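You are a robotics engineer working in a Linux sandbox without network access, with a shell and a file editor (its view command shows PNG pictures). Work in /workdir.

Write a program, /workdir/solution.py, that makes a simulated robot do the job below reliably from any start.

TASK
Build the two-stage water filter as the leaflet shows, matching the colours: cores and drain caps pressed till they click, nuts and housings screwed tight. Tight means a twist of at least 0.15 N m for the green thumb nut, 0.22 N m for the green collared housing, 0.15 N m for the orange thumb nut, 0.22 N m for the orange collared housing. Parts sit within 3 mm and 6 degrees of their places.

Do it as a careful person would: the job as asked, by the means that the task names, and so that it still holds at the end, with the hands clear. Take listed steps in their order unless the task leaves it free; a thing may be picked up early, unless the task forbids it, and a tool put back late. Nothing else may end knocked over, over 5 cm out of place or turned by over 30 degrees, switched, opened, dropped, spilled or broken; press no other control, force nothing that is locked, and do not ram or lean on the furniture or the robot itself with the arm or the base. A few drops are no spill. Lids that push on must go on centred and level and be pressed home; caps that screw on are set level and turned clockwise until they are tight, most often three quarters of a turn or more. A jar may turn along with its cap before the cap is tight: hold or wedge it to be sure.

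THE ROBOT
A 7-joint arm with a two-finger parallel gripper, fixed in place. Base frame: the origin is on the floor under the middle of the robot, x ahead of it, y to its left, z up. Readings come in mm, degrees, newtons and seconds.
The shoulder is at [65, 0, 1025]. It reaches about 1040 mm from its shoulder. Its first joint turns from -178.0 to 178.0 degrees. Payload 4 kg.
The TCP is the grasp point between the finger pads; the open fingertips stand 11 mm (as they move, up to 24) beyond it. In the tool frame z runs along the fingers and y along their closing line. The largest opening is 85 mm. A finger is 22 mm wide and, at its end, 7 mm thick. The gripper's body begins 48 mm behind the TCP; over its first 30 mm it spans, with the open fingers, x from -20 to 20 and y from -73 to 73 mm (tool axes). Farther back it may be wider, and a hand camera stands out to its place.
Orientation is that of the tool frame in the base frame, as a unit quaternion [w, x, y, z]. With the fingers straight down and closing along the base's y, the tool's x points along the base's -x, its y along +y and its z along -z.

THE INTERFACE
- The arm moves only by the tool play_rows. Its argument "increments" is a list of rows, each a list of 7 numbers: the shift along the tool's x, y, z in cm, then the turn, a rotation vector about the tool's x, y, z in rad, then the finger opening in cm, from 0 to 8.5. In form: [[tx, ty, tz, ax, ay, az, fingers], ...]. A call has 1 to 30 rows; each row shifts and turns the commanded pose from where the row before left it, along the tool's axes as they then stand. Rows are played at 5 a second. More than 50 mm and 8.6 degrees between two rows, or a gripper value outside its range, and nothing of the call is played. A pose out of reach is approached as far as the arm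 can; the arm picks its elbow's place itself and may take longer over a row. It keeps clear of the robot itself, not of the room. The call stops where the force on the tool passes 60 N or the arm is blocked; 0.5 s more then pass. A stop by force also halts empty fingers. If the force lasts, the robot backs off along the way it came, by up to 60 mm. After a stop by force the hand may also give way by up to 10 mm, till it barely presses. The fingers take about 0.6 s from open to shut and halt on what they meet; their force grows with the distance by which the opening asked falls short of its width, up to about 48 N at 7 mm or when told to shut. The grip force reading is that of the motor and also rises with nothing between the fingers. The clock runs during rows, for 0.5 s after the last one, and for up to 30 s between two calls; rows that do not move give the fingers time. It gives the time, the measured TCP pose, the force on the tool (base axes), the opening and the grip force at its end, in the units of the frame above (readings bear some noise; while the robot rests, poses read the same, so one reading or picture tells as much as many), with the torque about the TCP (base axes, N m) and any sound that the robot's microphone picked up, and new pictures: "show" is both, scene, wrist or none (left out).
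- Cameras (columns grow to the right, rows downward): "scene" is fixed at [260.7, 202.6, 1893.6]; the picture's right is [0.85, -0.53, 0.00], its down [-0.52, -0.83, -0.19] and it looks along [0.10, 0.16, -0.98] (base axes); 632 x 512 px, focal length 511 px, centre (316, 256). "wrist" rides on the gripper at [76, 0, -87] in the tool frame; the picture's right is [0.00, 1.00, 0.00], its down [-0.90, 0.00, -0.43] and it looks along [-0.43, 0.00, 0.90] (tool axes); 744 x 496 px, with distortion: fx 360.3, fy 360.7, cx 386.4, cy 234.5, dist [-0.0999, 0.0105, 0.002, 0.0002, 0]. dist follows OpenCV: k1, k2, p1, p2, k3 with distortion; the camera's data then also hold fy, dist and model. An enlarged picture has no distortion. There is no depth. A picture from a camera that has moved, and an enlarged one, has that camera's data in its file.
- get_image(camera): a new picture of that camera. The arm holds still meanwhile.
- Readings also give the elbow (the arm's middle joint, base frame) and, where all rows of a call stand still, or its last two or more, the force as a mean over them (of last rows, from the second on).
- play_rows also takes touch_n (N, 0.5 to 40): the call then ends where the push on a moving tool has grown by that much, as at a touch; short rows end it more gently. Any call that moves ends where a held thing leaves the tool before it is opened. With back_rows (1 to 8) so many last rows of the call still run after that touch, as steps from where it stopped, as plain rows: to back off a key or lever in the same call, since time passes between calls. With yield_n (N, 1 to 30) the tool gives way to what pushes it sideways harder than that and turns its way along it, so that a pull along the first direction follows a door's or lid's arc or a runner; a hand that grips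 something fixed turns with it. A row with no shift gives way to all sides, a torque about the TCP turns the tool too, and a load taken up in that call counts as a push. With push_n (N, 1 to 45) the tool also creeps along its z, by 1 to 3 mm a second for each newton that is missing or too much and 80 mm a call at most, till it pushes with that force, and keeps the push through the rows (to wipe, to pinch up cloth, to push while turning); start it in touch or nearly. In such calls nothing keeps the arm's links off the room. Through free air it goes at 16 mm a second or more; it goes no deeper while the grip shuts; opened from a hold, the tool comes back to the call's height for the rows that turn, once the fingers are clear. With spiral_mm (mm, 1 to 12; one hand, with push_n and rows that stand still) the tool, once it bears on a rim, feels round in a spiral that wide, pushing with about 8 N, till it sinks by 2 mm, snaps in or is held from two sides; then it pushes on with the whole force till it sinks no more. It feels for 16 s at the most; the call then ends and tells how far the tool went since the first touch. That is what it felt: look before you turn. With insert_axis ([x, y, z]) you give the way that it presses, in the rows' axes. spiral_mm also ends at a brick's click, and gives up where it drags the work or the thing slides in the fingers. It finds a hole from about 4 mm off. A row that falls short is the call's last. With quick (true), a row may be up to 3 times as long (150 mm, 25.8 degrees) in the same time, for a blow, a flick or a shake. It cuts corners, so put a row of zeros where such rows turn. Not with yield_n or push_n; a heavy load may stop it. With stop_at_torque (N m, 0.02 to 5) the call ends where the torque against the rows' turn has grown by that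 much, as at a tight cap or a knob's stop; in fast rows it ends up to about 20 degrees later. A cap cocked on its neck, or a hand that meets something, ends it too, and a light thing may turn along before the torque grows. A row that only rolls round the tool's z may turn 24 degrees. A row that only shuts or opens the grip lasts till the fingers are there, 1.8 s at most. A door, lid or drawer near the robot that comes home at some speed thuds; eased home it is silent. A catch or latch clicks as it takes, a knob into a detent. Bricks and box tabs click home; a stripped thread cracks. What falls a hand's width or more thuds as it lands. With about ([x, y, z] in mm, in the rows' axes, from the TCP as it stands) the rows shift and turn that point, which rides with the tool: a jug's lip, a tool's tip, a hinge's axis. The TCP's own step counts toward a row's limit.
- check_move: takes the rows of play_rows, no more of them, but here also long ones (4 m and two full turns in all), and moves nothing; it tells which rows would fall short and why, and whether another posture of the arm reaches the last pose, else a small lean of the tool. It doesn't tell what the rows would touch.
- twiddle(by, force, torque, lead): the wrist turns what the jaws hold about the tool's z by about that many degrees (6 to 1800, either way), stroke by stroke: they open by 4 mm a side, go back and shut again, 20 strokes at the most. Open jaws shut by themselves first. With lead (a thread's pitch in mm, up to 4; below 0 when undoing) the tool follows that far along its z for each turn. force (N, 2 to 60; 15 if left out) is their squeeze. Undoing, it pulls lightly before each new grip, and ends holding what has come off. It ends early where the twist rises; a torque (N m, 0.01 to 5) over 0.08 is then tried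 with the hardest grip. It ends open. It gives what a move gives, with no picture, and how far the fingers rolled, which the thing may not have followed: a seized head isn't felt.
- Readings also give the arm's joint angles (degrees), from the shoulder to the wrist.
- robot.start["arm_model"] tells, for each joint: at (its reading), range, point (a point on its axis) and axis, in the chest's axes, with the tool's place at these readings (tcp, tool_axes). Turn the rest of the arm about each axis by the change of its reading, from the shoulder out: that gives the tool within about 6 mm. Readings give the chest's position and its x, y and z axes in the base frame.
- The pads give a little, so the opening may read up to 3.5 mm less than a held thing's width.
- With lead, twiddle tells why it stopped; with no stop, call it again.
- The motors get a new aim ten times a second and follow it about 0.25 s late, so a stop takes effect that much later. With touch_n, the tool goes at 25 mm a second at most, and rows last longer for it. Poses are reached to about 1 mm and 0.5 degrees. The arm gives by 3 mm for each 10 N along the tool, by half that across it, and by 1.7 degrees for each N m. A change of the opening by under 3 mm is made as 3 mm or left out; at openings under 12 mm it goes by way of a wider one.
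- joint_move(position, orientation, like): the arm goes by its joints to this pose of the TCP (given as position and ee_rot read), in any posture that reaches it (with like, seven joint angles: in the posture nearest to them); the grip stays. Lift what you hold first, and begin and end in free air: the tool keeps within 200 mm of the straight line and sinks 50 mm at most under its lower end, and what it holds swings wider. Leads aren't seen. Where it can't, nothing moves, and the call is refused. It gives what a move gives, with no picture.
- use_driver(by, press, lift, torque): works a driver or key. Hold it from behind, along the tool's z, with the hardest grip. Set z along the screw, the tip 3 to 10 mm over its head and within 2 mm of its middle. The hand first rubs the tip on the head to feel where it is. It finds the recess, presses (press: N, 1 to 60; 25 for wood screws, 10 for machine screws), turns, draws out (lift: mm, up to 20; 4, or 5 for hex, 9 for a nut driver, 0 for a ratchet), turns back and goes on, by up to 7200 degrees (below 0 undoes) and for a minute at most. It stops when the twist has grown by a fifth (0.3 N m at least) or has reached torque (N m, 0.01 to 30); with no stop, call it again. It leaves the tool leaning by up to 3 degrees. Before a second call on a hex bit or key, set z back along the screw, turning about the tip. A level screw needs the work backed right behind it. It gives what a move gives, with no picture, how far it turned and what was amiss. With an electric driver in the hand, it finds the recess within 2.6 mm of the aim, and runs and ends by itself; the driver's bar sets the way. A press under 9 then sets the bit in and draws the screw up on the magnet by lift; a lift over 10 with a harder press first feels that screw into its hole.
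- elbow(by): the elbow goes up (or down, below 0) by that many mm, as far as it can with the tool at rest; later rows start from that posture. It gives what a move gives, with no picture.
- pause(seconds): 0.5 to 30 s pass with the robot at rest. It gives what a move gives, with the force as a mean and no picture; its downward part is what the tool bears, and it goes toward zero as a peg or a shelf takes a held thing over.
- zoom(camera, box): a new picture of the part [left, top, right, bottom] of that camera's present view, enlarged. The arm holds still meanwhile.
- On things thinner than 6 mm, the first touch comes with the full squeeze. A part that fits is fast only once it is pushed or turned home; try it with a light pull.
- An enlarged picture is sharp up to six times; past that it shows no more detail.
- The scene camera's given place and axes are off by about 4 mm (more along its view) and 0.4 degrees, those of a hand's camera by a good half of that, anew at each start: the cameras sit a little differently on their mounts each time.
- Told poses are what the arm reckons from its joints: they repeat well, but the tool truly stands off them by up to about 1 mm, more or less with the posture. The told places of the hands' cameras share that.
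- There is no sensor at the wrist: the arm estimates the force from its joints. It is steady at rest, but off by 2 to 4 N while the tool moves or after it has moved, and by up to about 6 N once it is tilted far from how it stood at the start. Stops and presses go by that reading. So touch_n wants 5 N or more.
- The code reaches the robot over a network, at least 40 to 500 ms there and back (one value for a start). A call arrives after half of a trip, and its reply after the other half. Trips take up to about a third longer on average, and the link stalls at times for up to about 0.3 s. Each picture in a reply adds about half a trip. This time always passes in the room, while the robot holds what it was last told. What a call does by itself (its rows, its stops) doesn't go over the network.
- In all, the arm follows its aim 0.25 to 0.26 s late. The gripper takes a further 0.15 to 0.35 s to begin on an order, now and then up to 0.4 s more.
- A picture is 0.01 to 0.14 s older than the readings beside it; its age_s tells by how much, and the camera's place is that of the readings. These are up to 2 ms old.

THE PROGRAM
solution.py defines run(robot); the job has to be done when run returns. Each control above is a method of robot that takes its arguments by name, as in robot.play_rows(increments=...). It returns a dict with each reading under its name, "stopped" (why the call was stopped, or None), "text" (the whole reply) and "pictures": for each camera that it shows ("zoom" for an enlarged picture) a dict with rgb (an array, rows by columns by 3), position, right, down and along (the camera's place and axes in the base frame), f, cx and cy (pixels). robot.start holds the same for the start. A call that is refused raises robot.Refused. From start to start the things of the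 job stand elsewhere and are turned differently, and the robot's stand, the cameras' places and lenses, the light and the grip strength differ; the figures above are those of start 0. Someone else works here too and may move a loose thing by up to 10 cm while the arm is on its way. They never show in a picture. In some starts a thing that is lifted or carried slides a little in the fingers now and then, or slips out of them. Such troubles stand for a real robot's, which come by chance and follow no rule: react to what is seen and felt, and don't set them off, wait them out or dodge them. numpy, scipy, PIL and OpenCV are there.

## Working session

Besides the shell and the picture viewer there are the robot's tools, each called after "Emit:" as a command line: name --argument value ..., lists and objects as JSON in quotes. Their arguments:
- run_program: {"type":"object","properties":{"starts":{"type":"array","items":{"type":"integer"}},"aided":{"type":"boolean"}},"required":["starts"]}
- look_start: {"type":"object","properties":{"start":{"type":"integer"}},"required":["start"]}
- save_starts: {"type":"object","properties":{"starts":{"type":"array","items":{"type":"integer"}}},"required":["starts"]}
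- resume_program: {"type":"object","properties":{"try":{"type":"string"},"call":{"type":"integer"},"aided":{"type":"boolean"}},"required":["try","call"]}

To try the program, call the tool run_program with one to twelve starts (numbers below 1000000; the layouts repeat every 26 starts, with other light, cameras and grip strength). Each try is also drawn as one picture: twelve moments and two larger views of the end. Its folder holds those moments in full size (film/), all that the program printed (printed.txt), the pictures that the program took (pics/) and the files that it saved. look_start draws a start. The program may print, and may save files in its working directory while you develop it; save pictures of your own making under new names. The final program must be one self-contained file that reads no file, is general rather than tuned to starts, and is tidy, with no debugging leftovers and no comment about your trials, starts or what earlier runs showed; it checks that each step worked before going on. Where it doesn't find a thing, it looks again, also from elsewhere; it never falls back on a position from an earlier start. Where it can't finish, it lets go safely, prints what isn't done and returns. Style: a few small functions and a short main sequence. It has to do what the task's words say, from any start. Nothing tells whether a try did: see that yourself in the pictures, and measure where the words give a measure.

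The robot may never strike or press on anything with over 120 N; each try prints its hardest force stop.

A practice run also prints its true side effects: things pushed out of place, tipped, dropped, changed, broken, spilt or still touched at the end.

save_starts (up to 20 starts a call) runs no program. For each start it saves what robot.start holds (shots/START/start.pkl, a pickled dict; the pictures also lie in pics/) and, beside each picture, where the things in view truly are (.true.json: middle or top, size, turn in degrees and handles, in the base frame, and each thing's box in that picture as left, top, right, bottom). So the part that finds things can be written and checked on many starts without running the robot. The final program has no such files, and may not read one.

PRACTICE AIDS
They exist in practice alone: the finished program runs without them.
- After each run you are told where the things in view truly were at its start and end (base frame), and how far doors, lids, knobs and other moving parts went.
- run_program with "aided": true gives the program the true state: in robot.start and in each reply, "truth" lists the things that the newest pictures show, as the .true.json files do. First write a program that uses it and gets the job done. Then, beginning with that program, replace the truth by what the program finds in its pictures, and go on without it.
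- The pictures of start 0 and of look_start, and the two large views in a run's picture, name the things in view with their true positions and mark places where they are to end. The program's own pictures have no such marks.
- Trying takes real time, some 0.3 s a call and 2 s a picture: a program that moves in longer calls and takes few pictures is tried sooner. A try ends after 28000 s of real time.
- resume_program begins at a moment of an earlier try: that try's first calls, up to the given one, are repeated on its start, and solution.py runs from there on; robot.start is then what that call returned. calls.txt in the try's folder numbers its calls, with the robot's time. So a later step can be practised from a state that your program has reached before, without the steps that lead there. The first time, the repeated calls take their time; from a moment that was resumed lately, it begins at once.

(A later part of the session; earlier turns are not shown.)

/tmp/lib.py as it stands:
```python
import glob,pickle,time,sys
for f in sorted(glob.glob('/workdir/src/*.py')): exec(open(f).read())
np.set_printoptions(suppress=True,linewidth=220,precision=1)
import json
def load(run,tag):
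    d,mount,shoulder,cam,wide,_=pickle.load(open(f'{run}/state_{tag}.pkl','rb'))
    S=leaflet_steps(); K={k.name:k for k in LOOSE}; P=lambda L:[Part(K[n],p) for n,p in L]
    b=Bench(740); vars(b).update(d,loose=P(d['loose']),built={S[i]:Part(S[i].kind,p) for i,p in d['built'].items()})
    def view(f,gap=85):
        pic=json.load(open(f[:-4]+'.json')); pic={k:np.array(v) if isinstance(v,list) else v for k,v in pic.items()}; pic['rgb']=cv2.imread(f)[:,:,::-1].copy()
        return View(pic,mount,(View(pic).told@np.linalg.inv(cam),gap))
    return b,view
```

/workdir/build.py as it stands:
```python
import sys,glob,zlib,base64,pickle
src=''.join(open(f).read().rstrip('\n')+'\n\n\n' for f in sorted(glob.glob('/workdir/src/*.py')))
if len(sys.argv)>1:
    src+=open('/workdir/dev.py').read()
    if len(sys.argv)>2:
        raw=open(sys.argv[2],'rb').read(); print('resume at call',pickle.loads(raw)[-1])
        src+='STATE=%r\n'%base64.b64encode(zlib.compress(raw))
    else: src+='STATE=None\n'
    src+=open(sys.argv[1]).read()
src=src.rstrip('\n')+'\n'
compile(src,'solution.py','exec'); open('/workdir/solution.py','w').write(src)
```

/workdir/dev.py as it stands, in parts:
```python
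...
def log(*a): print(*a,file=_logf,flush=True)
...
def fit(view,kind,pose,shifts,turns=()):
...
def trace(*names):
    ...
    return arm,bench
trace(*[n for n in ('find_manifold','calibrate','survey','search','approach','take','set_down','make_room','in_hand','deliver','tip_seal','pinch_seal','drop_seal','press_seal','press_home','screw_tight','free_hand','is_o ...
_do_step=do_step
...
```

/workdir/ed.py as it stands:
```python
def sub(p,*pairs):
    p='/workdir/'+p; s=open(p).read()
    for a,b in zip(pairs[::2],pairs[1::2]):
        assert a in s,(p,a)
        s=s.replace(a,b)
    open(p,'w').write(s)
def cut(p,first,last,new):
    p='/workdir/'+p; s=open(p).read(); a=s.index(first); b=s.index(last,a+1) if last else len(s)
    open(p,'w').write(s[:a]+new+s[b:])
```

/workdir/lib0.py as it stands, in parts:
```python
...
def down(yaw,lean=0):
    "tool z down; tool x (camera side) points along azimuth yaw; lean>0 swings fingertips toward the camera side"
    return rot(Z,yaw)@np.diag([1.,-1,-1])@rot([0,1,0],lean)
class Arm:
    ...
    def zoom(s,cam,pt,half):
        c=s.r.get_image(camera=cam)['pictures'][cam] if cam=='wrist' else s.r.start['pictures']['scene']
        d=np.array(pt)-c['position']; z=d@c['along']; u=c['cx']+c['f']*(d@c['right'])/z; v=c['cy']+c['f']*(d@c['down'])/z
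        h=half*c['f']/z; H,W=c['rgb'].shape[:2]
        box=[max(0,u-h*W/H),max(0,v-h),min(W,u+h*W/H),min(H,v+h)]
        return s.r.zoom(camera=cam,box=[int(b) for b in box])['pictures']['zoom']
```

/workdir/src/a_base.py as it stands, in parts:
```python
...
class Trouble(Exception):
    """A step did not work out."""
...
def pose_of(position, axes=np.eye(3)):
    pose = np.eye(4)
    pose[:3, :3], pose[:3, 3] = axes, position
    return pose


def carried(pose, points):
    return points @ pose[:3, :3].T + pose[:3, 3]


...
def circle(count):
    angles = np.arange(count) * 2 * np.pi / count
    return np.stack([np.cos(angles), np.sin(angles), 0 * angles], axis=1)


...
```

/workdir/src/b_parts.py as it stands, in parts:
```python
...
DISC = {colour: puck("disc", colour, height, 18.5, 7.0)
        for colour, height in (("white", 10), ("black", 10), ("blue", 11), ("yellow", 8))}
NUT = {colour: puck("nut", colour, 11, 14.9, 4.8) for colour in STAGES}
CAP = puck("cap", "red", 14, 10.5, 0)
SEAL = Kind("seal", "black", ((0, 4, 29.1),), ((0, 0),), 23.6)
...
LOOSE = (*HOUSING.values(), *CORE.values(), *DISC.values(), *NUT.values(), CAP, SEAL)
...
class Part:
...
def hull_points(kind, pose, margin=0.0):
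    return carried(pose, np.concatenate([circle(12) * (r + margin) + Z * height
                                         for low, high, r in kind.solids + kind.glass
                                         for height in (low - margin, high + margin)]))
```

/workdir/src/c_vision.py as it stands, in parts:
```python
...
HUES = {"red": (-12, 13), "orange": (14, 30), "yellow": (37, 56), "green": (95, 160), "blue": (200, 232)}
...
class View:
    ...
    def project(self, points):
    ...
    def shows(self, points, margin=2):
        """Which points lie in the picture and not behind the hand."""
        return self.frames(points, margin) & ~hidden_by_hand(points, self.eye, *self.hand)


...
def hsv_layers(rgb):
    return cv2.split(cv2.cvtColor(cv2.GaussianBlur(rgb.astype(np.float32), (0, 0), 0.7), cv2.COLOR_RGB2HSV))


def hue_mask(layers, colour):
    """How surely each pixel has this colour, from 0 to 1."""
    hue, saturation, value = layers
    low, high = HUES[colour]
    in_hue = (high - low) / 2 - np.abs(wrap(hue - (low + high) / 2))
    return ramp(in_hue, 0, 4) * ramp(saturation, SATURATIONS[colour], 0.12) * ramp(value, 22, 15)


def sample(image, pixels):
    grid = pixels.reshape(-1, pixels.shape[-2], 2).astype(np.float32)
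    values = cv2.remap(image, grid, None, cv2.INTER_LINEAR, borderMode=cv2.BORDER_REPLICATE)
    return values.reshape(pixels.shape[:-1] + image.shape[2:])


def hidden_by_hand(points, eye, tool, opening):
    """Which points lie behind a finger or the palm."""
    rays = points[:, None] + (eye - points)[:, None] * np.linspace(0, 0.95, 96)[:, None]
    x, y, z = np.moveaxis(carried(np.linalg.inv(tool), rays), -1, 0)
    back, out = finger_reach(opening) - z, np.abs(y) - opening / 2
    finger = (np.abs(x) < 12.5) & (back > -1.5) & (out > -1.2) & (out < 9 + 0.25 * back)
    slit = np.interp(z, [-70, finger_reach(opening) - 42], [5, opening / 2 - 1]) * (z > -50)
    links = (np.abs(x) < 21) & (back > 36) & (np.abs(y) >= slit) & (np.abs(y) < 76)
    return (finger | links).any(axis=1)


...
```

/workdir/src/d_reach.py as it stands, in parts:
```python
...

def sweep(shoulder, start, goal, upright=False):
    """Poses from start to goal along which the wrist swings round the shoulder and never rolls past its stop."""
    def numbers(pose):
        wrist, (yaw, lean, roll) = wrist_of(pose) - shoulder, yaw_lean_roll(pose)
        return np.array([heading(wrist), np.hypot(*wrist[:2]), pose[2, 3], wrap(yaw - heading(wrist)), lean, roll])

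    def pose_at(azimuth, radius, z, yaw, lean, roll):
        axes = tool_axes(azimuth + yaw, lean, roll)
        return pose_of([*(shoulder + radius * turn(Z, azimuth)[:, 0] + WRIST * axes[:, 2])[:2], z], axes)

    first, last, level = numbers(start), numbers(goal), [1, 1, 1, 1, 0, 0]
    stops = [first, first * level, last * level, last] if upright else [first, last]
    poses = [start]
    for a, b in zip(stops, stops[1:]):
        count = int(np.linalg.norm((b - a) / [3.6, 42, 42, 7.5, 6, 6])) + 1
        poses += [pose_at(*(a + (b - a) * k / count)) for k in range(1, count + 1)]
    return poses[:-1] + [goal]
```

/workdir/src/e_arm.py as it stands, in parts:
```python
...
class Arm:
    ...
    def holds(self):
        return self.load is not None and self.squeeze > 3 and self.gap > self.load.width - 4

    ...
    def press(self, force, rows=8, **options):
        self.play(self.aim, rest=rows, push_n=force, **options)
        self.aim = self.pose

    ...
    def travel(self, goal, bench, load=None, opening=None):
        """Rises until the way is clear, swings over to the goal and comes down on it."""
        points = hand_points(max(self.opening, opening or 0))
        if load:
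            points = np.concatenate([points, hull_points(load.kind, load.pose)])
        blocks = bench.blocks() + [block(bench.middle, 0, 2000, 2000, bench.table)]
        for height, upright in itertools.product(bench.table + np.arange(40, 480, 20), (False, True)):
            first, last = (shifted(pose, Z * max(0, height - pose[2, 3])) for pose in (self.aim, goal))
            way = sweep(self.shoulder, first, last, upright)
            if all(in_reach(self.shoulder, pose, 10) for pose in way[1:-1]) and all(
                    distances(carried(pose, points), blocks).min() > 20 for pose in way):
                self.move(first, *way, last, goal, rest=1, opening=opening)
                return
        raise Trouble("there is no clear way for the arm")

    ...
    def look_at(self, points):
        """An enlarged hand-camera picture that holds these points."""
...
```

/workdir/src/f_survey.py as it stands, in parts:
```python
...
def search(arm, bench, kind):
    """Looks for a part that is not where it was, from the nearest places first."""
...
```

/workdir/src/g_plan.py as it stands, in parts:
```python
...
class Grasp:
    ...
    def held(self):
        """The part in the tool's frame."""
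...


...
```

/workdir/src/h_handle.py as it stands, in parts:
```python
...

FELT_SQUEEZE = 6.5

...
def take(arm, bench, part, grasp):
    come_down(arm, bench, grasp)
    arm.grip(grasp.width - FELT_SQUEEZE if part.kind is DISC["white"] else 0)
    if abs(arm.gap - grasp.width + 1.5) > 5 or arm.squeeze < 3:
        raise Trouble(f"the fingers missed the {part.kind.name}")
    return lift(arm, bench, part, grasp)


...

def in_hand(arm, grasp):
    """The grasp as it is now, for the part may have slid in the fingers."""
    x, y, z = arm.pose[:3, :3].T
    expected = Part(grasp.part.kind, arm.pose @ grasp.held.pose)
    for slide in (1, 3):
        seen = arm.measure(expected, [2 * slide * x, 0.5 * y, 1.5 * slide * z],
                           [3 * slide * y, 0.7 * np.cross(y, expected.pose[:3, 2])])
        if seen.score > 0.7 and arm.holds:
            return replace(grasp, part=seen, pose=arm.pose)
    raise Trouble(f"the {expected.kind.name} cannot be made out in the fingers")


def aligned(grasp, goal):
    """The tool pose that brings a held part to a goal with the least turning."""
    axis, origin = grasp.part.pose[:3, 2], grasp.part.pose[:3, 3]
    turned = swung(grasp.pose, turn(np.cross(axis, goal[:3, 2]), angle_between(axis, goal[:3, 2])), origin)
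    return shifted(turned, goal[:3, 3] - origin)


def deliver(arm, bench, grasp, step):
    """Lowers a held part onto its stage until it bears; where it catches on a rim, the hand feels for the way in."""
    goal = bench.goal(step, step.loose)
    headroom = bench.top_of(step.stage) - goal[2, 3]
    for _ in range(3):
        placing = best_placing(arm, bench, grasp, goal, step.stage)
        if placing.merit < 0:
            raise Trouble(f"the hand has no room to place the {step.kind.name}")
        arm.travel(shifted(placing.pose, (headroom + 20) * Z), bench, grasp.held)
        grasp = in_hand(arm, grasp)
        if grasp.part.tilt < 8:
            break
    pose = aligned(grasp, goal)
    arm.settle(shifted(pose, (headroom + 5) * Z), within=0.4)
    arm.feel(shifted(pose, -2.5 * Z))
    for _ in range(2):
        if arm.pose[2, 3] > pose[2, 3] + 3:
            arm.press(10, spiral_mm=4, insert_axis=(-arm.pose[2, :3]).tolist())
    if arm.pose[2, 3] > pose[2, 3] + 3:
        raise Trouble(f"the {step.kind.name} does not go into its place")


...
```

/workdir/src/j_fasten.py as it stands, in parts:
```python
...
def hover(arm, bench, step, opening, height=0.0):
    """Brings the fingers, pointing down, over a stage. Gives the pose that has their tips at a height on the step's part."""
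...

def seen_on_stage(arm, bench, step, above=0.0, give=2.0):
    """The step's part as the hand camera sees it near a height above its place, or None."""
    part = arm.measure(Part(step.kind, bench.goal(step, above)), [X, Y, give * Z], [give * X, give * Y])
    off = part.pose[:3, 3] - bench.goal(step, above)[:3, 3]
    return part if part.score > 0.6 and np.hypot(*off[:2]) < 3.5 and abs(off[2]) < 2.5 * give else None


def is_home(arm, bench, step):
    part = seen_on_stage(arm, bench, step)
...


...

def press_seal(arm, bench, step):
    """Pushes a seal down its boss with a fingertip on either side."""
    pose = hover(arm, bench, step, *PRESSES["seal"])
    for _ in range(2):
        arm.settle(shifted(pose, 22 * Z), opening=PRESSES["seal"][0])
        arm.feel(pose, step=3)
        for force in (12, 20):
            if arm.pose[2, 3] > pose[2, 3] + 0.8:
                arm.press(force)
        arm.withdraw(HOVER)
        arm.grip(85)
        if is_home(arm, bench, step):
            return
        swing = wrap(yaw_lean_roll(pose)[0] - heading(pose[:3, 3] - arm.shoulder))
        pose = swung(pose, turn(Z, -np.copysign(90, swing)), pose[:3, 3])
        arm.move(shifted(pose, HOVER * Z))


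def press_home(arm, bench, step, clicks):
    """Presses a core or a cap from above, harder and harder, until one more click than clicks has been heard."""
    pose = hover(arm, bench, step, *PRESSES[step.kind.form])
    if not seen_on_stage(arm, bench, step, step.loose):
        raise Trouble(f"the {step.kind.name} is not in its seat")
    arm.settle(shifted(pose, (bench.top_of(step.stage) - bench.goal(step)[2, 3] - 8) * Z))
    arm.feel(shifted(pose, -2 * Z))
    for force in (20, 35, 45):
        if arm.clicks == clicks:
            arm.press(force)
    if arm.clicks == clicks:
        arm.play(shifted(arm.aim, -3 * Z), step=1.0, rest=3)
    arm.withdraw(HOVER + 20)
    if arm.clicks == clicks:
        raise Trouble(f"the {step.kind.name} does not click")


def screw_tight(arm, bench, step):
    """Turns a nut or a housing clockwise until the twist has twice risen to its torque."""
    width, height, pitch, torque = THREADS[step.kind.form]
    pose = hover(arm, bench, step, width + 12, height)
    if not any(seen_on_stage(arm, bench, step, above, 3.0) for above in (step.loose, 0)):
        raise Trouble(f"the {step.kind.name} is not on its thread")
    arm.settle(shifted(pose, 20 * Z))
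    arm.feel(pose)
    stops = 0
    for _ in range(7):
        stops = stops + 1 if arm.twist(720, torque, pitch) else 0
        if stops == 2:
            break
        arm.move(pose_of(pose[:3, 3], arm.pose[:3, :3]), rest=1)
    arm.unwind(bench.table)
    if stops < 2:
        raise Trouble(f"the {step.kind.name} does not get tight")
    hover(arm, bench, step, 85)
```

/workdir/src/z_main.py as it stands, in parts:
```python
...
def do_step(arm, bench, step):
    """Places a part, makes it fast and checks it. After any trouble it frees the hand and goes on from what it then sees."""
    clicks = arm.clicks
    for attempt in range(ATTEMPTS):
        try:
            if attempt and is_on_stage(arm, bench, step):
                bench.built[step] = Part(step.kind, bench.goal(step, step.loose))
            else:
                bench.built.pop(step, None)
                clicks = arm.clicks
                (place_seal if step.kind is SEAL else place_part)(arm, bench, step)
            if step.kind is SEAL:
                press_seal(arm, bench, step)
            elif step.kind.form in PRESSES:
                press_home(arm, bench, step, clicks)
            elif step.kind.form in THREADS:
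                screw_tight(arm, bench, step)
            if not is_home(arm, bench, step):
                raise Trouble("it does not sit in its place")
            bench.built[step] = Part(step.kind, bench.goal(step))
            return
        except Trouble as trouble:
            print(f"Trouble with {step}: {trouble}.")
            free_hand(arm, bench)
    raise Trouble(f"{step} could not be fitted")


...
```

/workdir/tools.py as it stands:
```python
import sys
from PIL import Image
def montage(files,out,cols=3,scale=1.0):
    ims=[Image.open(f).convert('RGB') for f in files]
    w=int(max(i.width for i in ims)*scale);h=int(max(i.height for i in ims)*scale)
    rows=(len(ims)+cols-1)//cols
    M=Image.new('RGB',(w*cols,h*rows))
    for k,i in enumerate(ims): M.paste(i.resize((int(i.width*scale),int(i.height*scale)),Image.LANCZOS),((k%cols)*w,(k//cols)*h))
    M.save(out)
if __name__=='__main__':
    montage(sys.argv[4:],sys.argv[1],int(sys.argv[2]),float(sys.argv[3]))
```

```bash
cd /workdir && for s in 1 4; do echo == $s; W=150 ./L 030_start$s '## step 0' | grep -B7 -A1 '^ ! \(deliver\|approach\|take\)' | grep -v 'p2 t\|^ >'; done
```

```text
== 1
 < take merit 1.2 ylr [22. -0.3 0.2] held [-36.8 -0.3 9.7] cpu 0.0
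 117 p17 t 208.2 [715.0, 262.4, 790.2] gap 12.1 38.2 
 118 p8 {'touch_n': 6} t 210.4 [715.0, 262.7, 770.5] gap 12.1 38.3 
 120 p4 t 213.1 [715.1, 262.2, 839.3] gap 23.1 0.1 
 ! approach there is no clear way for the arm
--
 220 p15 {'touch_n': 7} t 406.1 [414.0, 346.8, 875.8] gap 31.9 5.9 row 7: TOUCH 
 221 p9 {'push_n': 10, 'spiral_mm': 4} t 410.2 [413.0, 345.2, 864.9] gap 34.3 19.9 row 9: it sank and bears again, or is held from two sides 
 | row 9: it sank and bears again, or is held from two sides
 222 p9 {'push_n': 10, 'spiral_mm': 4} t 412.7 [411.8, 343.5, 847.5] gap 30.8 0.0 row 9: the held thing left the tool 
 | row 9: the held thing left the tool
 ! deliver the white disc does not go into its place
--
 301 p3 t 551.8 [253.5, 365.3, 809.4] gap 48.4 0.2 
 302 p10 {'touch_n': 8} t 554.3 [253.4, 365.2, 763.9] gap 48.4 0.0 
 304 p4 t 557.5 [253.4, 365.7, 790.1] gap 35.2 37.2 
 < take merit 5.9 ylr [40. -0.1 0. ] held [ 0.5 -0.2 24.7] cpu 0.0
 305 p17 t 558.9 [253.7, 365.3, 920.7] gap 0.0 30.0 row 4: the held thing left the tool thud
 ! deliver the arm row 4: the held thing left the tool
== 4
 < take merit 5.8 ylr [60.3 -0.3 0.2] held [ 0.5 0.6 25.3] cpu 0.0
 265 p16 t 495.2 [304.7, 452.1, 910.1] gap 32.8 7.0 
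 fit 50 white disc [303.8 449.9 882.6] tilt 2.8 moved [-1.5 -2.3 -2.2] 2.7deg share 0.68
 fit 51 white disc [303.3 449.2 881.6] tilt 3.6 moved [-2. -3. -3.2] 3.5deg share 0.62
 ! in_hand the white disc cannot be made out in the fingers
 ! deliver the white disc cannot be made out in the fingers
--
 < take merit 6.0 ylr [80.2 -0.1 -0.1] held [ 0.5 0.4 24.3] cpu 0.0
 288 p16 t 534.3 [304.8, 451.8, 908.8] gap 32.8 6.9 
 fit 54 white disc [305. 450. 882.] tilt 3.6 moved [-0.3 -2.2 -2.6] 3.6deg share 0.66
 fit 55 white disc [304.7 449.4 881.1] tilt 4.3 moved [-0.5 -2.8 -3.5] 4.3deg share 0.69
 ! in_hand the white disc cannot be made out in the fingers
 ! deliver the white disc cannot be made out in the fingers
```

```bash
cd /workdir && python3 tools.py /tmp/m.png 3 0.6 runs/030_start5/fit_0{36,37,38}.jpg runs/030_start4/fit_0{50,55,58}.jpg
```

```text
(no output)
```

View /tmp/m.png

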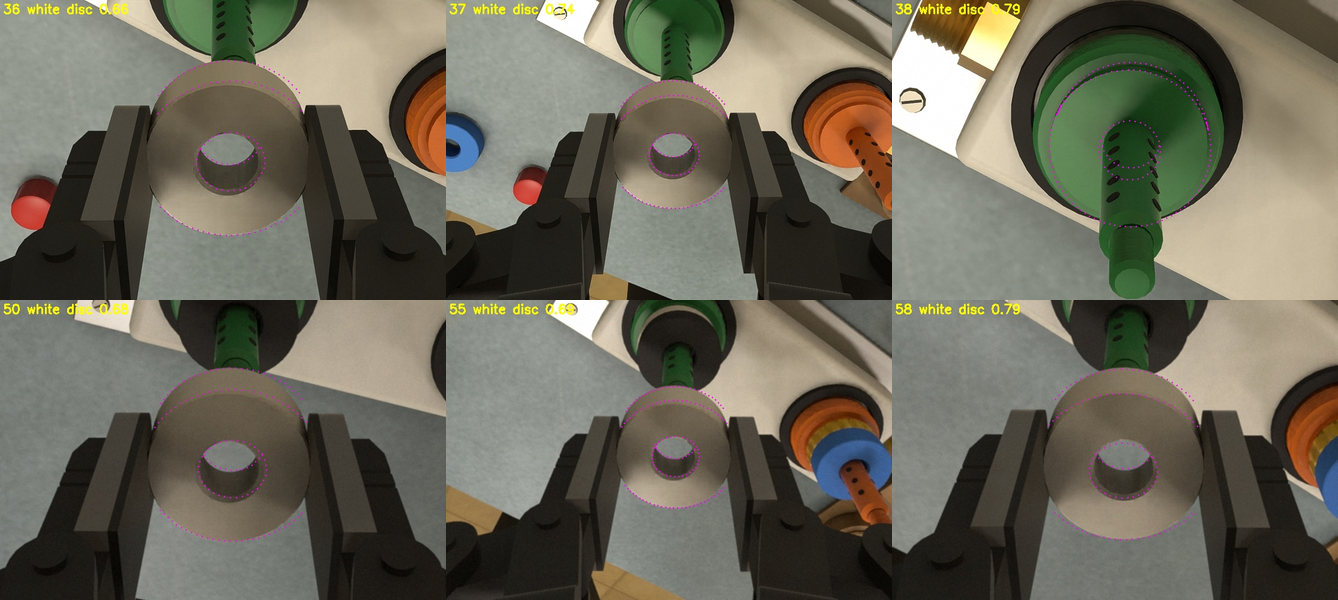

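```bash
cd /workdir && cat >> /tmp/lib.py <<'E'
import re
def fits(run):
    """(number, kind, position, context, gap, file) for the fits after the survey"""
    L=open(run+'/log.txt').read().split('\n'); out=[]; ctx=''; gap=85; K={k.name:k for k in LOOSE}
    for l in L:
        m=re.search(r' gap ([\d.]+)',l)
        if m: gap=float(m[1])
        if l.startswith(' > '): ctx=l.split()[1]
        if l.startswith(' < deliver') or l.startswith(' < in_hand'): ctx='after'
        m=re.match(r'\s+fit (\d+) (\w+ \w+) \[([^\]]*)\].*share ([\d.]+)',l)
        if m and m[2] in K: out.append([int(m[1]),K[m[2]],np.array(m[3].split(),float),ctx,gap,float(m[4])])
    Fs=sorted(glob.glob(run+'/pics/*zoom.png'),key=lambda f:int(f.split('/')[-1].split('_')[0]))
    return [o+[f] for o,f in zip(out[::-1],Fs[::-1])][::-1]
E
ls runs/030_start4/pics | wc -l; cat > /tmp/q.py <<'E'
exec(open('/tmp/lib.py').read())
for run in ('runs/030_start1','runs/030_start4','runs/030_start5'):
    b,view=load(run,'04')
    for n,K,p,ctx,gap,sh,f in fits(run):
        if K is DISC['white'] and ctx=='in_hand':
            v=view(f,gap); T=v.hand[0]; x,y,z=T[:3,:3].T; out=[]
            for sy,sx in ((1,1),(gap/37,1),(gap/37+.03,1),(gap/37,1.03)):
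                S=np.eye(3)-(1-sy)*np.outer(y,y)-(1-sx)*np.outer(x,x)
                P=pose_of(T[:3,3]+25*z,S)
                pose,s=fit(v,K,P,[2*x,.5*y,1.5*z],[3*y,.7*x]); out+=[carried(np.linalg.inv(T),pose[:3,3]),round(s,2)]
            print(run[-6:],n,gap,*out)
E
python3 /tmp/q.py
```

```text
248
start1 41 32.3 [-3.5  0.4 26.1] 0.83 [-0.7  0.6 21.8] 0.77 [-2.6  0.6 24.9] 0.97 [-1.9  0.5 23.4] 0.81
start1 54 32.3 [-2.7  0.4 25.9] 0.74 [-0.9  0.5 23.3] 0.88 [-2.5  0.6 25.7] 0.82 [-0.9  0.6 23.1] 0.79
start1 68 32.3 [-2.8  0.5 25.2] 0.8 [-1.8  0.6 23.9] 0.99 [-3.7  0.6 26.3] 0.86 [-1.8  0.6 23.5] 0.81
start4 38 32.3 [-3.2  0.3 27.1] 0.73 [-1.6  0.9 25. ] 0.92 [-2.5  0.9 26.1] 0.91 [-1.2  1.  24.9] 0.85
start4 50 32.8 [-2.3  0.3 27. ] 0.67 [-1.3  1.  25.4] 0.87 [-2.3  1.  26.9] 0.85 [-2.   0.9 26.5] 0.85
start4 51 32.8 [-2.2  0.3 26.8] 0.61 [-1.4  1.  25.6] 0.83 [-2.4  1.  27. ] 0.78 [-1.9  0.9 26.3] 0.81
start4 54 32.8 [-3.   0.4 26.9] 0.68 [-1.4  1.  24.9] 0.88 [-2.4  1.  26.2] 0.84 [-1.1  1.  24.4] 0.92
start4 55 32.8 [-2.9  0.4 26.8] 0.67 [-1.5  1.  25. ] 0.85 [-2.5  1.  26.3] 0.81 [-1.1  1.  24.3] 0.92
start4 58 32.8 [-2.1  1.  25.5] 0.8 [-1.8  1.  25.3] 0.87 [-2.8  1.  26.7] 0.85 [-1.5  1.  24.9] 0.92
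start4 70 32.3 [-4.3  0.5 26.5] 0.74 [-1.8  1.  23.3] 0.89 [-2.8  1.  24.5] 0.88 [-1.3  1.  22.7] 0.92
start5 36 32.0 [-1.5  0.8 26.2] 0.83 [ 0.9  1.  23.2] 0.98 [-0.2  1.1 24.7] 0.99 [ 0.6  1.  23.1] 0.82
start5 37 32.0 [-1.6  0.8 26.6] 0.85 [ 0.8  1.  23.3] 0.97 [-0.3  1.  24.8] 0.98 [ 0.3  1.  23.6] 0.84
```

```bash
cd /workdir && for s in 1 4; do grep -h '## step\|< take\|< in_hand\|spiral' runs/030_start$s/log.txt | awk '/## step/{printf "\n%s %s: ",$5,$6} /< take/{sub(/.*held/,"");sub(/cpu.*/,"");gsub(/ +/," ");printf "%s->",$0} /< in_hand/{sub(/.*held/,"");sub(/cpu.*/,"");gsub(/ +/," ");printf "%s ",$0} /spiral/{printf "SPIRAL "}'; done; cat > /tmp/q.py <<'E'
exec(open('/tmp/lib.py').read())
for run in ('runs/030_start1','runs/030_start4','runs/030_start5'):
    b,view=load(run,'04'); out={}
    for n,K,p,ctx,gap,sh,f in fits(run):
        if K.form=='disc' and K.colour in('white','black') and ctx!='in_hand' and p[2]>790:
            v=view(f,gap); P=p+K.length*Z+circle(24)*13; P=P[v.shows(P)]
            h,s,val=hsv_layers(v.rgb); px=v.project(P)
            out.setdefault(K.colour,[]).append((int(np.median(sample(val,px))),int(np.percentile(val,80)),round(float(np.median(sample(s,px))),2),sh))
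    print(run,out)
E
echo; python3 /tmp/q.py
```

```text
black seal: 
black seal: 
green core:  [-36.8 -0.3 9.7] -> [36. 0. 31.5] -> [35.3 -1. 32. ]  
orange core:  [-38. 0. 17.9] -> [-38. 0. 13.] -> [-34.9 0.3 36.8] -> [-35.3 0.8 36.6]  
white disc:  [-1.1 1. 25.7] -> [-3.5 0.6 28.8]  SPIRAL SPIRAL 
yellow disc:  [ 0.9 0.1 25.3] -> [-1.1 0.2 26.5]  SPIRAL 
black disc:  [ 0.2 0.5 24.6] -> [-1.6 0.2 26.1]  SPIRAL 
blue disc:  [ 1.2 0.4 24.1] -> [-0.1 0.2 24.9]  SPIRAL 
white disc:  [ 0.4 0.6 24.8] -> [-2. 1. 27.1]  SPIRAL SPIRAL 
blue disc:  [ 0.5 -0.2 24.7] -> [-0.6 -0.3 24.5] -> [-1.8 0.3 25.3]  SPIRAL SPIRAL 
black disc:  [-0.4 -0.1 23.7] -> [-2.1 0.8 24.9]  SPIRAL 
blue disc:  [ 0.4 -0.5 23.5] -> [-0.6 0.1 24.4]  SPIRAL 
white disc:  [-0.1 0.1 24.5] -> [-1.3 0. 25.2]  SPIRAL 
yellow disc:  [ 0.5 0.7 25.2] -> [-0.8 0.2 25.8]  SPIRAL 
green nut:  [-0.7 -0.8 24.8] -> [-1.2 0.2 24.5]  SPIRAL 
orange nut:  [ 0.7 -0.5 25.1] -> [ 0.3 -0. 25.2]  SPIRAL 
green housing:  [41. 0.1 34.4] -> [38.6 0.3 35.2]  SPIRAL 
orange housing:  [-40.3 0.3 41.3] -> [-40.4 1.3 40.4]  
red cap:  [-0.2 0.1 28. ] -> [-0.9 -0.7 28.3]  SPIRAL 
red cap:  [-0.2 -0.2 27.7] -> [-1.1 -0.7 28.3]  SPIRAL 
black seal: 
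black seal: 
green core:  [-35.8 -0.8 34. ] -> [-35.6 -1.1 31.6]  
orange core:  [52.8 0.4 8. ] -> [35.6 -0. 33.2] -> [34.9 -1. 32.2]  
white disc:  [-0.4 -0.4 25.1] -> [-3. -0.1 27.8]  SPIRAL SPIRAL 
yellow disc:  [-0.2 0.2 24.5] -> [-1.6 -0.4 25.7]  SPIRAL 
black disc:  [ 0. -0.1 24.8] -> [-1.3 -0.6 25.7]  
blue disc:  [ 0.8 -0.1 24.5] -> [-0.4 -0.3 25. ]  
white disc:  [ 0.5 0.6 25.3] -> [ 0.5 0.4 24.3] -> [-0.1 -0.3 25.1] -> [-1. 0.1 25.6]  SPIRAL 
blue disc:  [ 0.2 0.1 23.6] -> [-0.9 -0.2 24.1]  SPIRAL 
black disc:  [-0.9 -0.1 25.1] -> [-2.3 0.1 25.5]  SPIRAL 
blue disc:  [ 0.8 -0.2 24.3] -> [-0. 0.2 24.5]  SPIRAL 
white disc:  [-0.9 -0.6 23.7] -> [-3.2 -0.3 26.2]  SPIRAL 
yellow disc:  [ 0.2 -0. 24.3] -> [-0.3 0.3 25. ]  SPIRAL 
green nut:  [ 0.2 0. 25.5] -> [-0.3 0.1 24.9]  SPIRAL 
orange nut:  [ 0. -0. 25.2] -> [-0.4 -0.4 25.1]  SPIRAL 
green housing:  [-50.2 0.5 4.8] -> [-41.3 -0.2 35.4] -> [-40.1 -0.9 38.8]  
orange housing:  [45.2 0. 34.6] -> [44.1 -0.9 35.1]  
red cap:  [-0. -0.2 28.8] -> [-0.7 -0.7 28.9]  SPIRAL 
red cap:  [-0.6 0. 32.4] -> [-1. -1. 32.8]  SPIRAL 
runs/030_start1 {'white': [(141, 163, 0.23, 0.88), (137, 159, 0.23, 0.87), (155, 165, 0.23, 0.86), (174, 175, 0.21, 0.92)], 'black': [(38, 164, 0.22, 0.88), (32, 150, 0.23, 0.93)]}
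runs/030_start4 {'white': [(147, 191, 0.25, 0.85), (42, 178, 0.2, 0.89), (44, 179, 0.22, 0.9), (140, 181, 0.24, 0.74), (169, 176, 0.22, 0.85)], 'black': [(35, 169, 0.25, 0.9), (34, 171, 0.22, 0.92)]}
runs/030_start5 {'white': [(108, 196, 0.4, 0.79), (105, 195, 0.39, 0.79), (110, 195, 0.41, 0.78), (105, 186, 0.41, 0.81), (110, 193, 0.41, 0.78), (99, 175, 0.41, 0.79), (113, 200, 0.41, 0.77), (106, 188, 0.41, 0.81)]}
```

```bash
cd /workdir && for s in 1 4; do grep -h -A1 -B1 'spiral\|## step' runs/030_start$s/log.txt | grep -h '## step\|spiral\|touch_n' | awk '/## step/{printf "\n%s %s: ",$5,$6} /touch_n|spiral/{match($0,/\[[^]]*\]/); split(substr($0,RSTART+1,RLENGTH-2),a,", "); printf "%s(%s %s %s)%s ",(/spiral/?"S":"T"),a[1],a[2],a[3],(/TOUCH/?"!":"")}' | tail -18; done
```

```text
green core: 
orange core: 
white disc: T(414.0 346.8 875.8)! S(413.0 345.2 864.9) S(411.8 343.5 847.5) 
yellow disc: T(487.2 269.3 874.2)! S(486.4 267.8 827.4) 
black disc: T(413.4 344.9 874.1)! S(412.8 345.0 836.8) 
blue disc: T(487.1 269.8 873.3)! S(486.7 269.4 835.1) 
white disc: T(413.4 346.2 873.0)! S(412.4 345.0 864.3) S(412.0 344.1 845.6) 
blue disc: T(488.1 270.5 873.9)! S(487.4 270.3 866.3) S(486.2 268.9 846.7) 
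black disc: T(412.6 345.4 873.3)! S(412.7 345.1 856.3) 
blue disc: T(487.3 269.3 873.1)! S(485.9 269.5 857.0) 
white disc: T(414.7 346.6 874.5)! S(413.0 345.1 866.4) 
yellow disc: T(487.5 269.5 873.2)! S(487.7 270.0 868.6) 
green nut: T(413.6 346.5 889.5)! S(412.5 345.0 884.7) 
orange nut: T(487.8 270.4 890.6)! S(486.3 269.1 885.2) 
green housing: T(410.0 352.1 853.2)! S(410.2 350.0 846.6) 
orange housing: 
red cap: T(413.0 343.9 912.3)! S(412.6 343.9 906.3) 
red cap: T(488.6 269.4 912.3)! S(488.2 269.5 906.3) green core: 
orange core: 
white disc: T(305.7 453.3 872.9)! S(306.0 452.3 866.3) S(305.9 452.1 826.6) 
yellow disc: T(380.8 377.2 873.7)! S(380.6 376.5 827.1) 
black disc: 
blue disc: 
white disc: T(305.9 454.0 872.2)! S(305.4 451.7 839.8) 
blue disc: T(380.3 377.4 873.5)! S(379.6 376.6 845.9) 
black disc: T(305.2 450.0 874.2)! S(304.6 450.3 857.5) 
blue disc: T(380.5 376.3 873.5)! S(379.5 374.5 858.2) 
white disc: T(305.7 453.4 872.4)! S(305.9 451.7 866.8) 
yellow disc: T(380.5 377.4 873.9)! S(380.5 376.3 868.7) 
green nut: T(305.3 451.9 889.4)! S(305.5 451.3 885.2) 
orange nut: T(380.6 377.3 889.7)! S(380.4 376.2 885.6) 
green housing: 
orange housing: 
red cap: T(305.5 451.1 912.8)! S(305.2 451.3 907.0) 
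red cap: T(381.0 376.3 916.2)! S(380.2 375.3 910.7) 
```

```bash
cd /workdir && for s in 1 4; do grep -h -B2 '## step' runs/030_start$s/log.txt | grep fit | sed -E 's/.*fit [0-9]+ (\w+ \w+).*tilt ([0-9.]+) moved \[([^]]*)\].*share/\1 t\2 [\3]/; s/ +/ /g' | tr '\n' ';'; echo; grep -h 'twid' runs/030_start$s/log.txt | sed -E 's/.* t ([0-9.]+) \[[^,]*,[^,]*, ([^]]*)\].*q \[[^]]*\] (...)?.*/\1 z\2 \3/' | tr '\n' ';';  grep -h 'rolled' runs/030_start$s/log.txt | sed -E 's/.*rolled: ([0-9.]+).*/\1/' | tr '\n' ' '; grep -h 'snap' runs/030_start$s/log.txt | sed -E "s/.*(push_n': [0-9]+).*/\1/" | tr '\n' ' '; echo; done
python3 - <<'E'
from ed import *
cut('src/d_reach.py','def sweep','    def numbers','''def sweep(shoulder, start, goal, detour=False):
    """Poses from start to goal along which the wrist swings round the shoulder and never rolls past its stop.

    The detour leads higher up, at an easy reach and with the fingers pointing down.
    """
''')
sub('src/d_reach.py','''    first, last, level = numbers(start), numbers(goal), [1, 1, 1, 1, 0, 0]
    stops = [first, first * level, last * level, last] if upright else [first, last]
''','''    def eased(azimuth, radius, z, yaw, lean, roll):
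        return np.array([azimuth, np.clip(radius, 400, 560), z + 80, yaw, 0, 0])

    first, last = numbers(start), numbers(goal)
    stops = [first, eased(*first), eased(*last), last] if detour else [first, last]
''')
sub('src/e_arm.py','for height, upright in itertools.product(bench.table + np.arange(40, 480, 20), (False, True)):','for detour, height in itertools.product((False, True), bench.table + np.arange(40, 380, 20)):','first, last, upright)','first, last, detour)','self.squeeze > 3 and','self.squeeze > 1.5 and')
sub('src/c_vision.py','''def hidden_by_hand(''','''def has_colour(view, part):
    """Whether the upper end of a standing part shows the part's colour."""
    low, high, radius = part.kind.solids[-1]
    ring = carried(part.pose, high * Z + circle(24) * (radius + part.kind.bore * (low == 0)) / 2)
    layers, pixels = hsv_layers(view.rgb), view.project(ring[view.shows(ring)])
    if len(pixels) < 3:
        return False
    shown = [colour for colour in HUES if sample(hue_mask(layers, colour), pixels).mean() > 0.4]
    bright = np.median(sample(layers[2], pixels)) > 0.48 * np.percentile(layers[2], 80)
    return part.kind.colour in (shown or ["white" if bright else "black"])


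def hidden_by_hand(''')
sub('src/b_parts.py','CAP = puck','FELT = DISC["white"]\nCAP = puck')
sub('src/h_handle.py','FELT_SQUEEZE = 6.5','FELT_SQUEEZE = 5.5','part.kind is DISC["white"]','part.kind is FELT','arm.squeeze < 3','arm.squeeze < 1.5')
cut('src/h_handle.py','def in_hand','def aligned','''def in_hand(arm, grasp):
    """The grasp as it is now. The part is taken to have slid in the fingers only as far as the picture clearly shows."""
    x, y, z = arm.pose[:3, :3].T
    kind, pose = grasp.part.kind, arm.pose @ grasp.held.pose
    if kind is FELT:
        pose[:3, :3] -= (1 - arm.gap / (2 * kind.radius)) * np.outer(y, y) @ pose[:3, :3]
    view = arm.look_at(hull_points(kind, pose, 12))
    fits = [fit(view, kind, pose, [across * x, 0.5 * y, along * z], [swing * y, 0.7 * np.cross(y, pose[:3, 2])])
            for across, along, swing in ((1.5, 0.15, 1), (2, 1.5, 3), (6, 4.5, 9))]
    pose, share = next(one for one in fits if one[1] > max(share for _, share in fits) - 0.1)
    if share < 0.6 or not arm.holds:
        raise Trouble(f"the {kind.name} cannot be made out in the fingers")
    pose[:3, :3] = Rotation.from_matrix(pose[:3, :3]).as_matrix()
    return replace(grasp, part=Part(kind, pose), pose=arm.pose)


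''')
sub('src/h_handle.py','''    for _ in range(2):
        if arm.pose[2, 3] > pose[2, 3] + 3:
            arm.press(10, spiral_mm=4, insert_axis=(-arm.pose[2, :3]).tolist())
    if arm.pose[2, 3] > pose[2, 3] + 3:
        raise''','''    for _ in range(3):
        if arm.holds and arm.pose[2, 3] > pose[2, 3] + 3:
            arm.press(10, spiral_mm=4, insert_axis=(-arm.pose[2, :3]).tolist())
    leeway = max(3, headroom - 21) if step.kind.form == "disc" else 3
    if arm.pose[2, 3] > pose[2, 3] + leeway:
        raise''','''where it catches on a rim, the hand feels for the way in."""''','''where it catches on a rim, the hand feels for the way in.

    A disc that has passed the shoulder of its core may slide the rest of the way by itself.
    """''')
cut('src/j_fasten.py','def seen_on_stage','def press_seal','''def sits(arm, bench, step, above=0.0, slack=2.5):
    """Whether the hand camera sees the step's part upright at a height above its place."""
    goal, give = bench.goal(step, above), 0.8 * slack
    view = arm.look_at(hull_points(step.kind, goal, 4 + 2 * give))
    part = Part(step.kind, *fit(view, step.kind, goal, [X, Y, give * Z], [give * X, give * Y]))
    off = part.pose[:3, 3] - goal[:3, 3]
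    return part.score > 0.55 and has_colour(view, part) and np.hypot(*off[:2]) < 3 and abs(off[2]) < slack \\
        and part.tilt < 1.8 * slack


def is_on_stage(arm, bench, step):
    """Whether the step's part is on its stage, be it fast or still loose."""
    loose, slack = (8, 8) if step.kind is SEAL else (step.loose, 4.5)
    return sits(arm, bench, step, loose, slack) or (loose > 4 and sits(arm, bench, step, 0, 4.5))


''')
sub('src/j_fasten.py','if is_home(arm, bench, step):','if sits(arm, bench, step):','if not seen_on_stage(arm, bench, step, step.loose):','if not is_on_stage(arm, bench, step):','if not any(seen_on_stage(arm, bench, step, above, 3.0) for above in (step.loose, 0)):','if not is_on_stage(arm, bench, step):')
sub('src/z_main.py','if not is_home(','if not sits(','''            if attempt and is_on_stage''','''            if attempt:
                hover(arm, bench, step, 85)
            if attempt and is_on_stage''')
sub('dev.py',"trace(*[n","_sits=sits\ndef sits(*a):\n    r=_sits(*a); log('   sits',r); return r\ntrace(*[n")
E
python3 build.py exp.py; cat > /tmp/q.py <<'E'
exec(open('/tmp/lib.py').read())
for run in ('runs/030_start1','runs/030_start4','runs/030_start5'):
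    b,view=load(run,'04'); bad=[]; n0=0
    for n,K,p,ctx,gap,sh,f in fits(run):
        if ctx not in('in_hand','approach','tip_seal','drop_seal','search') and p[2]>780:
            n0+=1
            if not has_colour(view(f,gap),Part(K,pose_of(p))): bad.append((n,K.name,ctx,int(p[2])))
    print(run,n0,bad)
E
python3 /tmp/q.py
```

```text
black seal t0.9 [ 0.2 -0.8 0.2] 0.72;black seal t1.0 [ 0.1 -0.2 -0.4] 0.71;green core t0.1 [-0.4 -0.2 0.7] 0.90;white disc t0.4 [-0.4 -0.1 1. ] 0.87;yellow disc t0.5 [-0.1 -1.4 -1.5] 0.93;black disc t1.1 [-0.1 0.1 -0.4] 0.88;blue disc t0.2 [-0. 0.1 0.7] 0.90;white disc t0.3 [-0.2 -0.3 0.5] 0.86;blue disc t0.3 [-0.6 -0.8 0.8] 0.89;black disc t1.4 [ 0.1 -0. -0.4] 0.93;blue disc t1.6 [-0.9 0.2 1. ] 0.83;white disc t0.2 [-0.1 -0.6 0.4] 0.92;yellow disc t0.8 [-0.2 -0.3 -0.6] 0.95;green nut t0.5 [-0.6 -0.7 -0. ] 0.96;orange nut t0.4 [-0.8 -0.7 0.7] 0.98;green housing t1.2 [ 0.4 -0.7 -1.3] 0.97;orange housing t0.1 [-0.2 0. -0.6] 0.97;red cap t1.3 [-0.4 -0.1 0.1] 0.99;
834.3 z878.6 ;893.8 z878.6 ;953.2 z878.9 ;986.4 z880.0 the;999.2 z880.8 the;1091.3 z877.3 ;1151.8 z878.6 ;1212.7 z878.1 ;1236.4 z879.3 the;1249.2 z879.6 the;1358.0 z869.2 ;1399.4 z871.3 the;1411.8 z871.4 the;1520.1 z868.4 ;1560.7 z870.8 the;1573.2 z871.1 the;720.0 720.0 720.0 69.0 8.0 720.0 720.0 720.0 11.0 1.0 720.0 351.0 0.0 720.0 351.0 0.0 push_n': 35 push_n': 35 push_n': 20 push_n': 20 
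black seal t2.2 [0.1 0.4 0.9] 0.72;black seal t1.8 [ 0.1 0.8 -0. ] 0.72;green core t0.1 [-0.3 -0.3 0.4] 0.89;orange core t0.1 [-0.3 -0.1 1. ] 0.86;white disc t0.7 [-0.1 -0.7 1.5] 0.85;yellow disc t0.8 [ 0.1 -0.2 -0.3] 0.92;black disc t1.0 [0.2 0.1 0.4] 0.90;blue disc t1.5 [0.3 0.3 0.8] 0.87;white disc t0.8 [ 0.4 -0.5 1. ] 0.74;blue disc t0.2 [-0.4 0.5 1.3] 0.77;black disc t1.5 [-0.4 0.3 -0. ] 0.92;blue disc t2.6 [-0.4 -0.4 2.2] 0.89;white disc t1.3 [ 0.3 -0.4 1.2] 0.85;yellow disc t0.9 [ 0.4 -0. -0.7] 0.96;green nut t0.3 [-0.2 -0.9 -0.2] 0.98;orange nut t0.7 [-0.5 -0.5 1.2] 0.98;green housing t0.2 [ 0. 0. -0.3] 0.95;orange housing t0.0 [-0.3 0.2 -0.2] 0.96;red cap t0.9 [ 0.4 -0.2 1.6] 1.00;
847.4 z878.7 ;906.9 z878.4 ;967.5 z878.9 ;995.0 z881.0 the;1007.9 z880.7 the;1102.9 z876.9 ;1162.0 z878.3 ;1222.7 z878.2 ;1246.8 z880.5 the;1260.1 z879.8 the;1393.6 z868.7 ;1434.5 z870.8 the;1447.0 z871.1 the;1556.7 z868.9 ;1597.6 z870.1 the;1610.2 z871.1 the;720.0 720.0 720.0 89.0 1.0 720.0 720.0 720.0 31.0 2.0 720.0 342.0 0.0 720.0 341.0 0.0 push_n': 35 push_n': 35 push_n': 20 push_n': 35 
runs/030_start1 34 [(28, 'green core', 'is_on_stage', 786), (29, 'green core', 'is_on_stage', 791)]
runs/030_start4 33 [(52, 'white disc', 'is_on_stage', 813), (56, 'white disc', 'is_on_stage', 813)]
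runs/030_start5 16 [(38, 'white disc', 'is_on_stage', 800), (39, 'white disc', 'is_on_stage', 800), (40, 'white disc', 'is_on_stage', 800), (41, 'white disc', 'is_on_stage', 800), (42, 'white disc', 'is_on_stage', 800), (43, 'white disc', 'is_on_stage', 800), (44, 'white disc', 'is_on_stage', 800), (45, 'white disc', 'is_on_stage', 800)]
```

```bash
cd /workdir && python3 - <<'E'
from ed import *
sub('src/j_fasten.py','slack=2.5','slack=3.0','1.8 * slack','1.6 * slack')
E
python3 build.py exp.py
```

```text
(no output)
```

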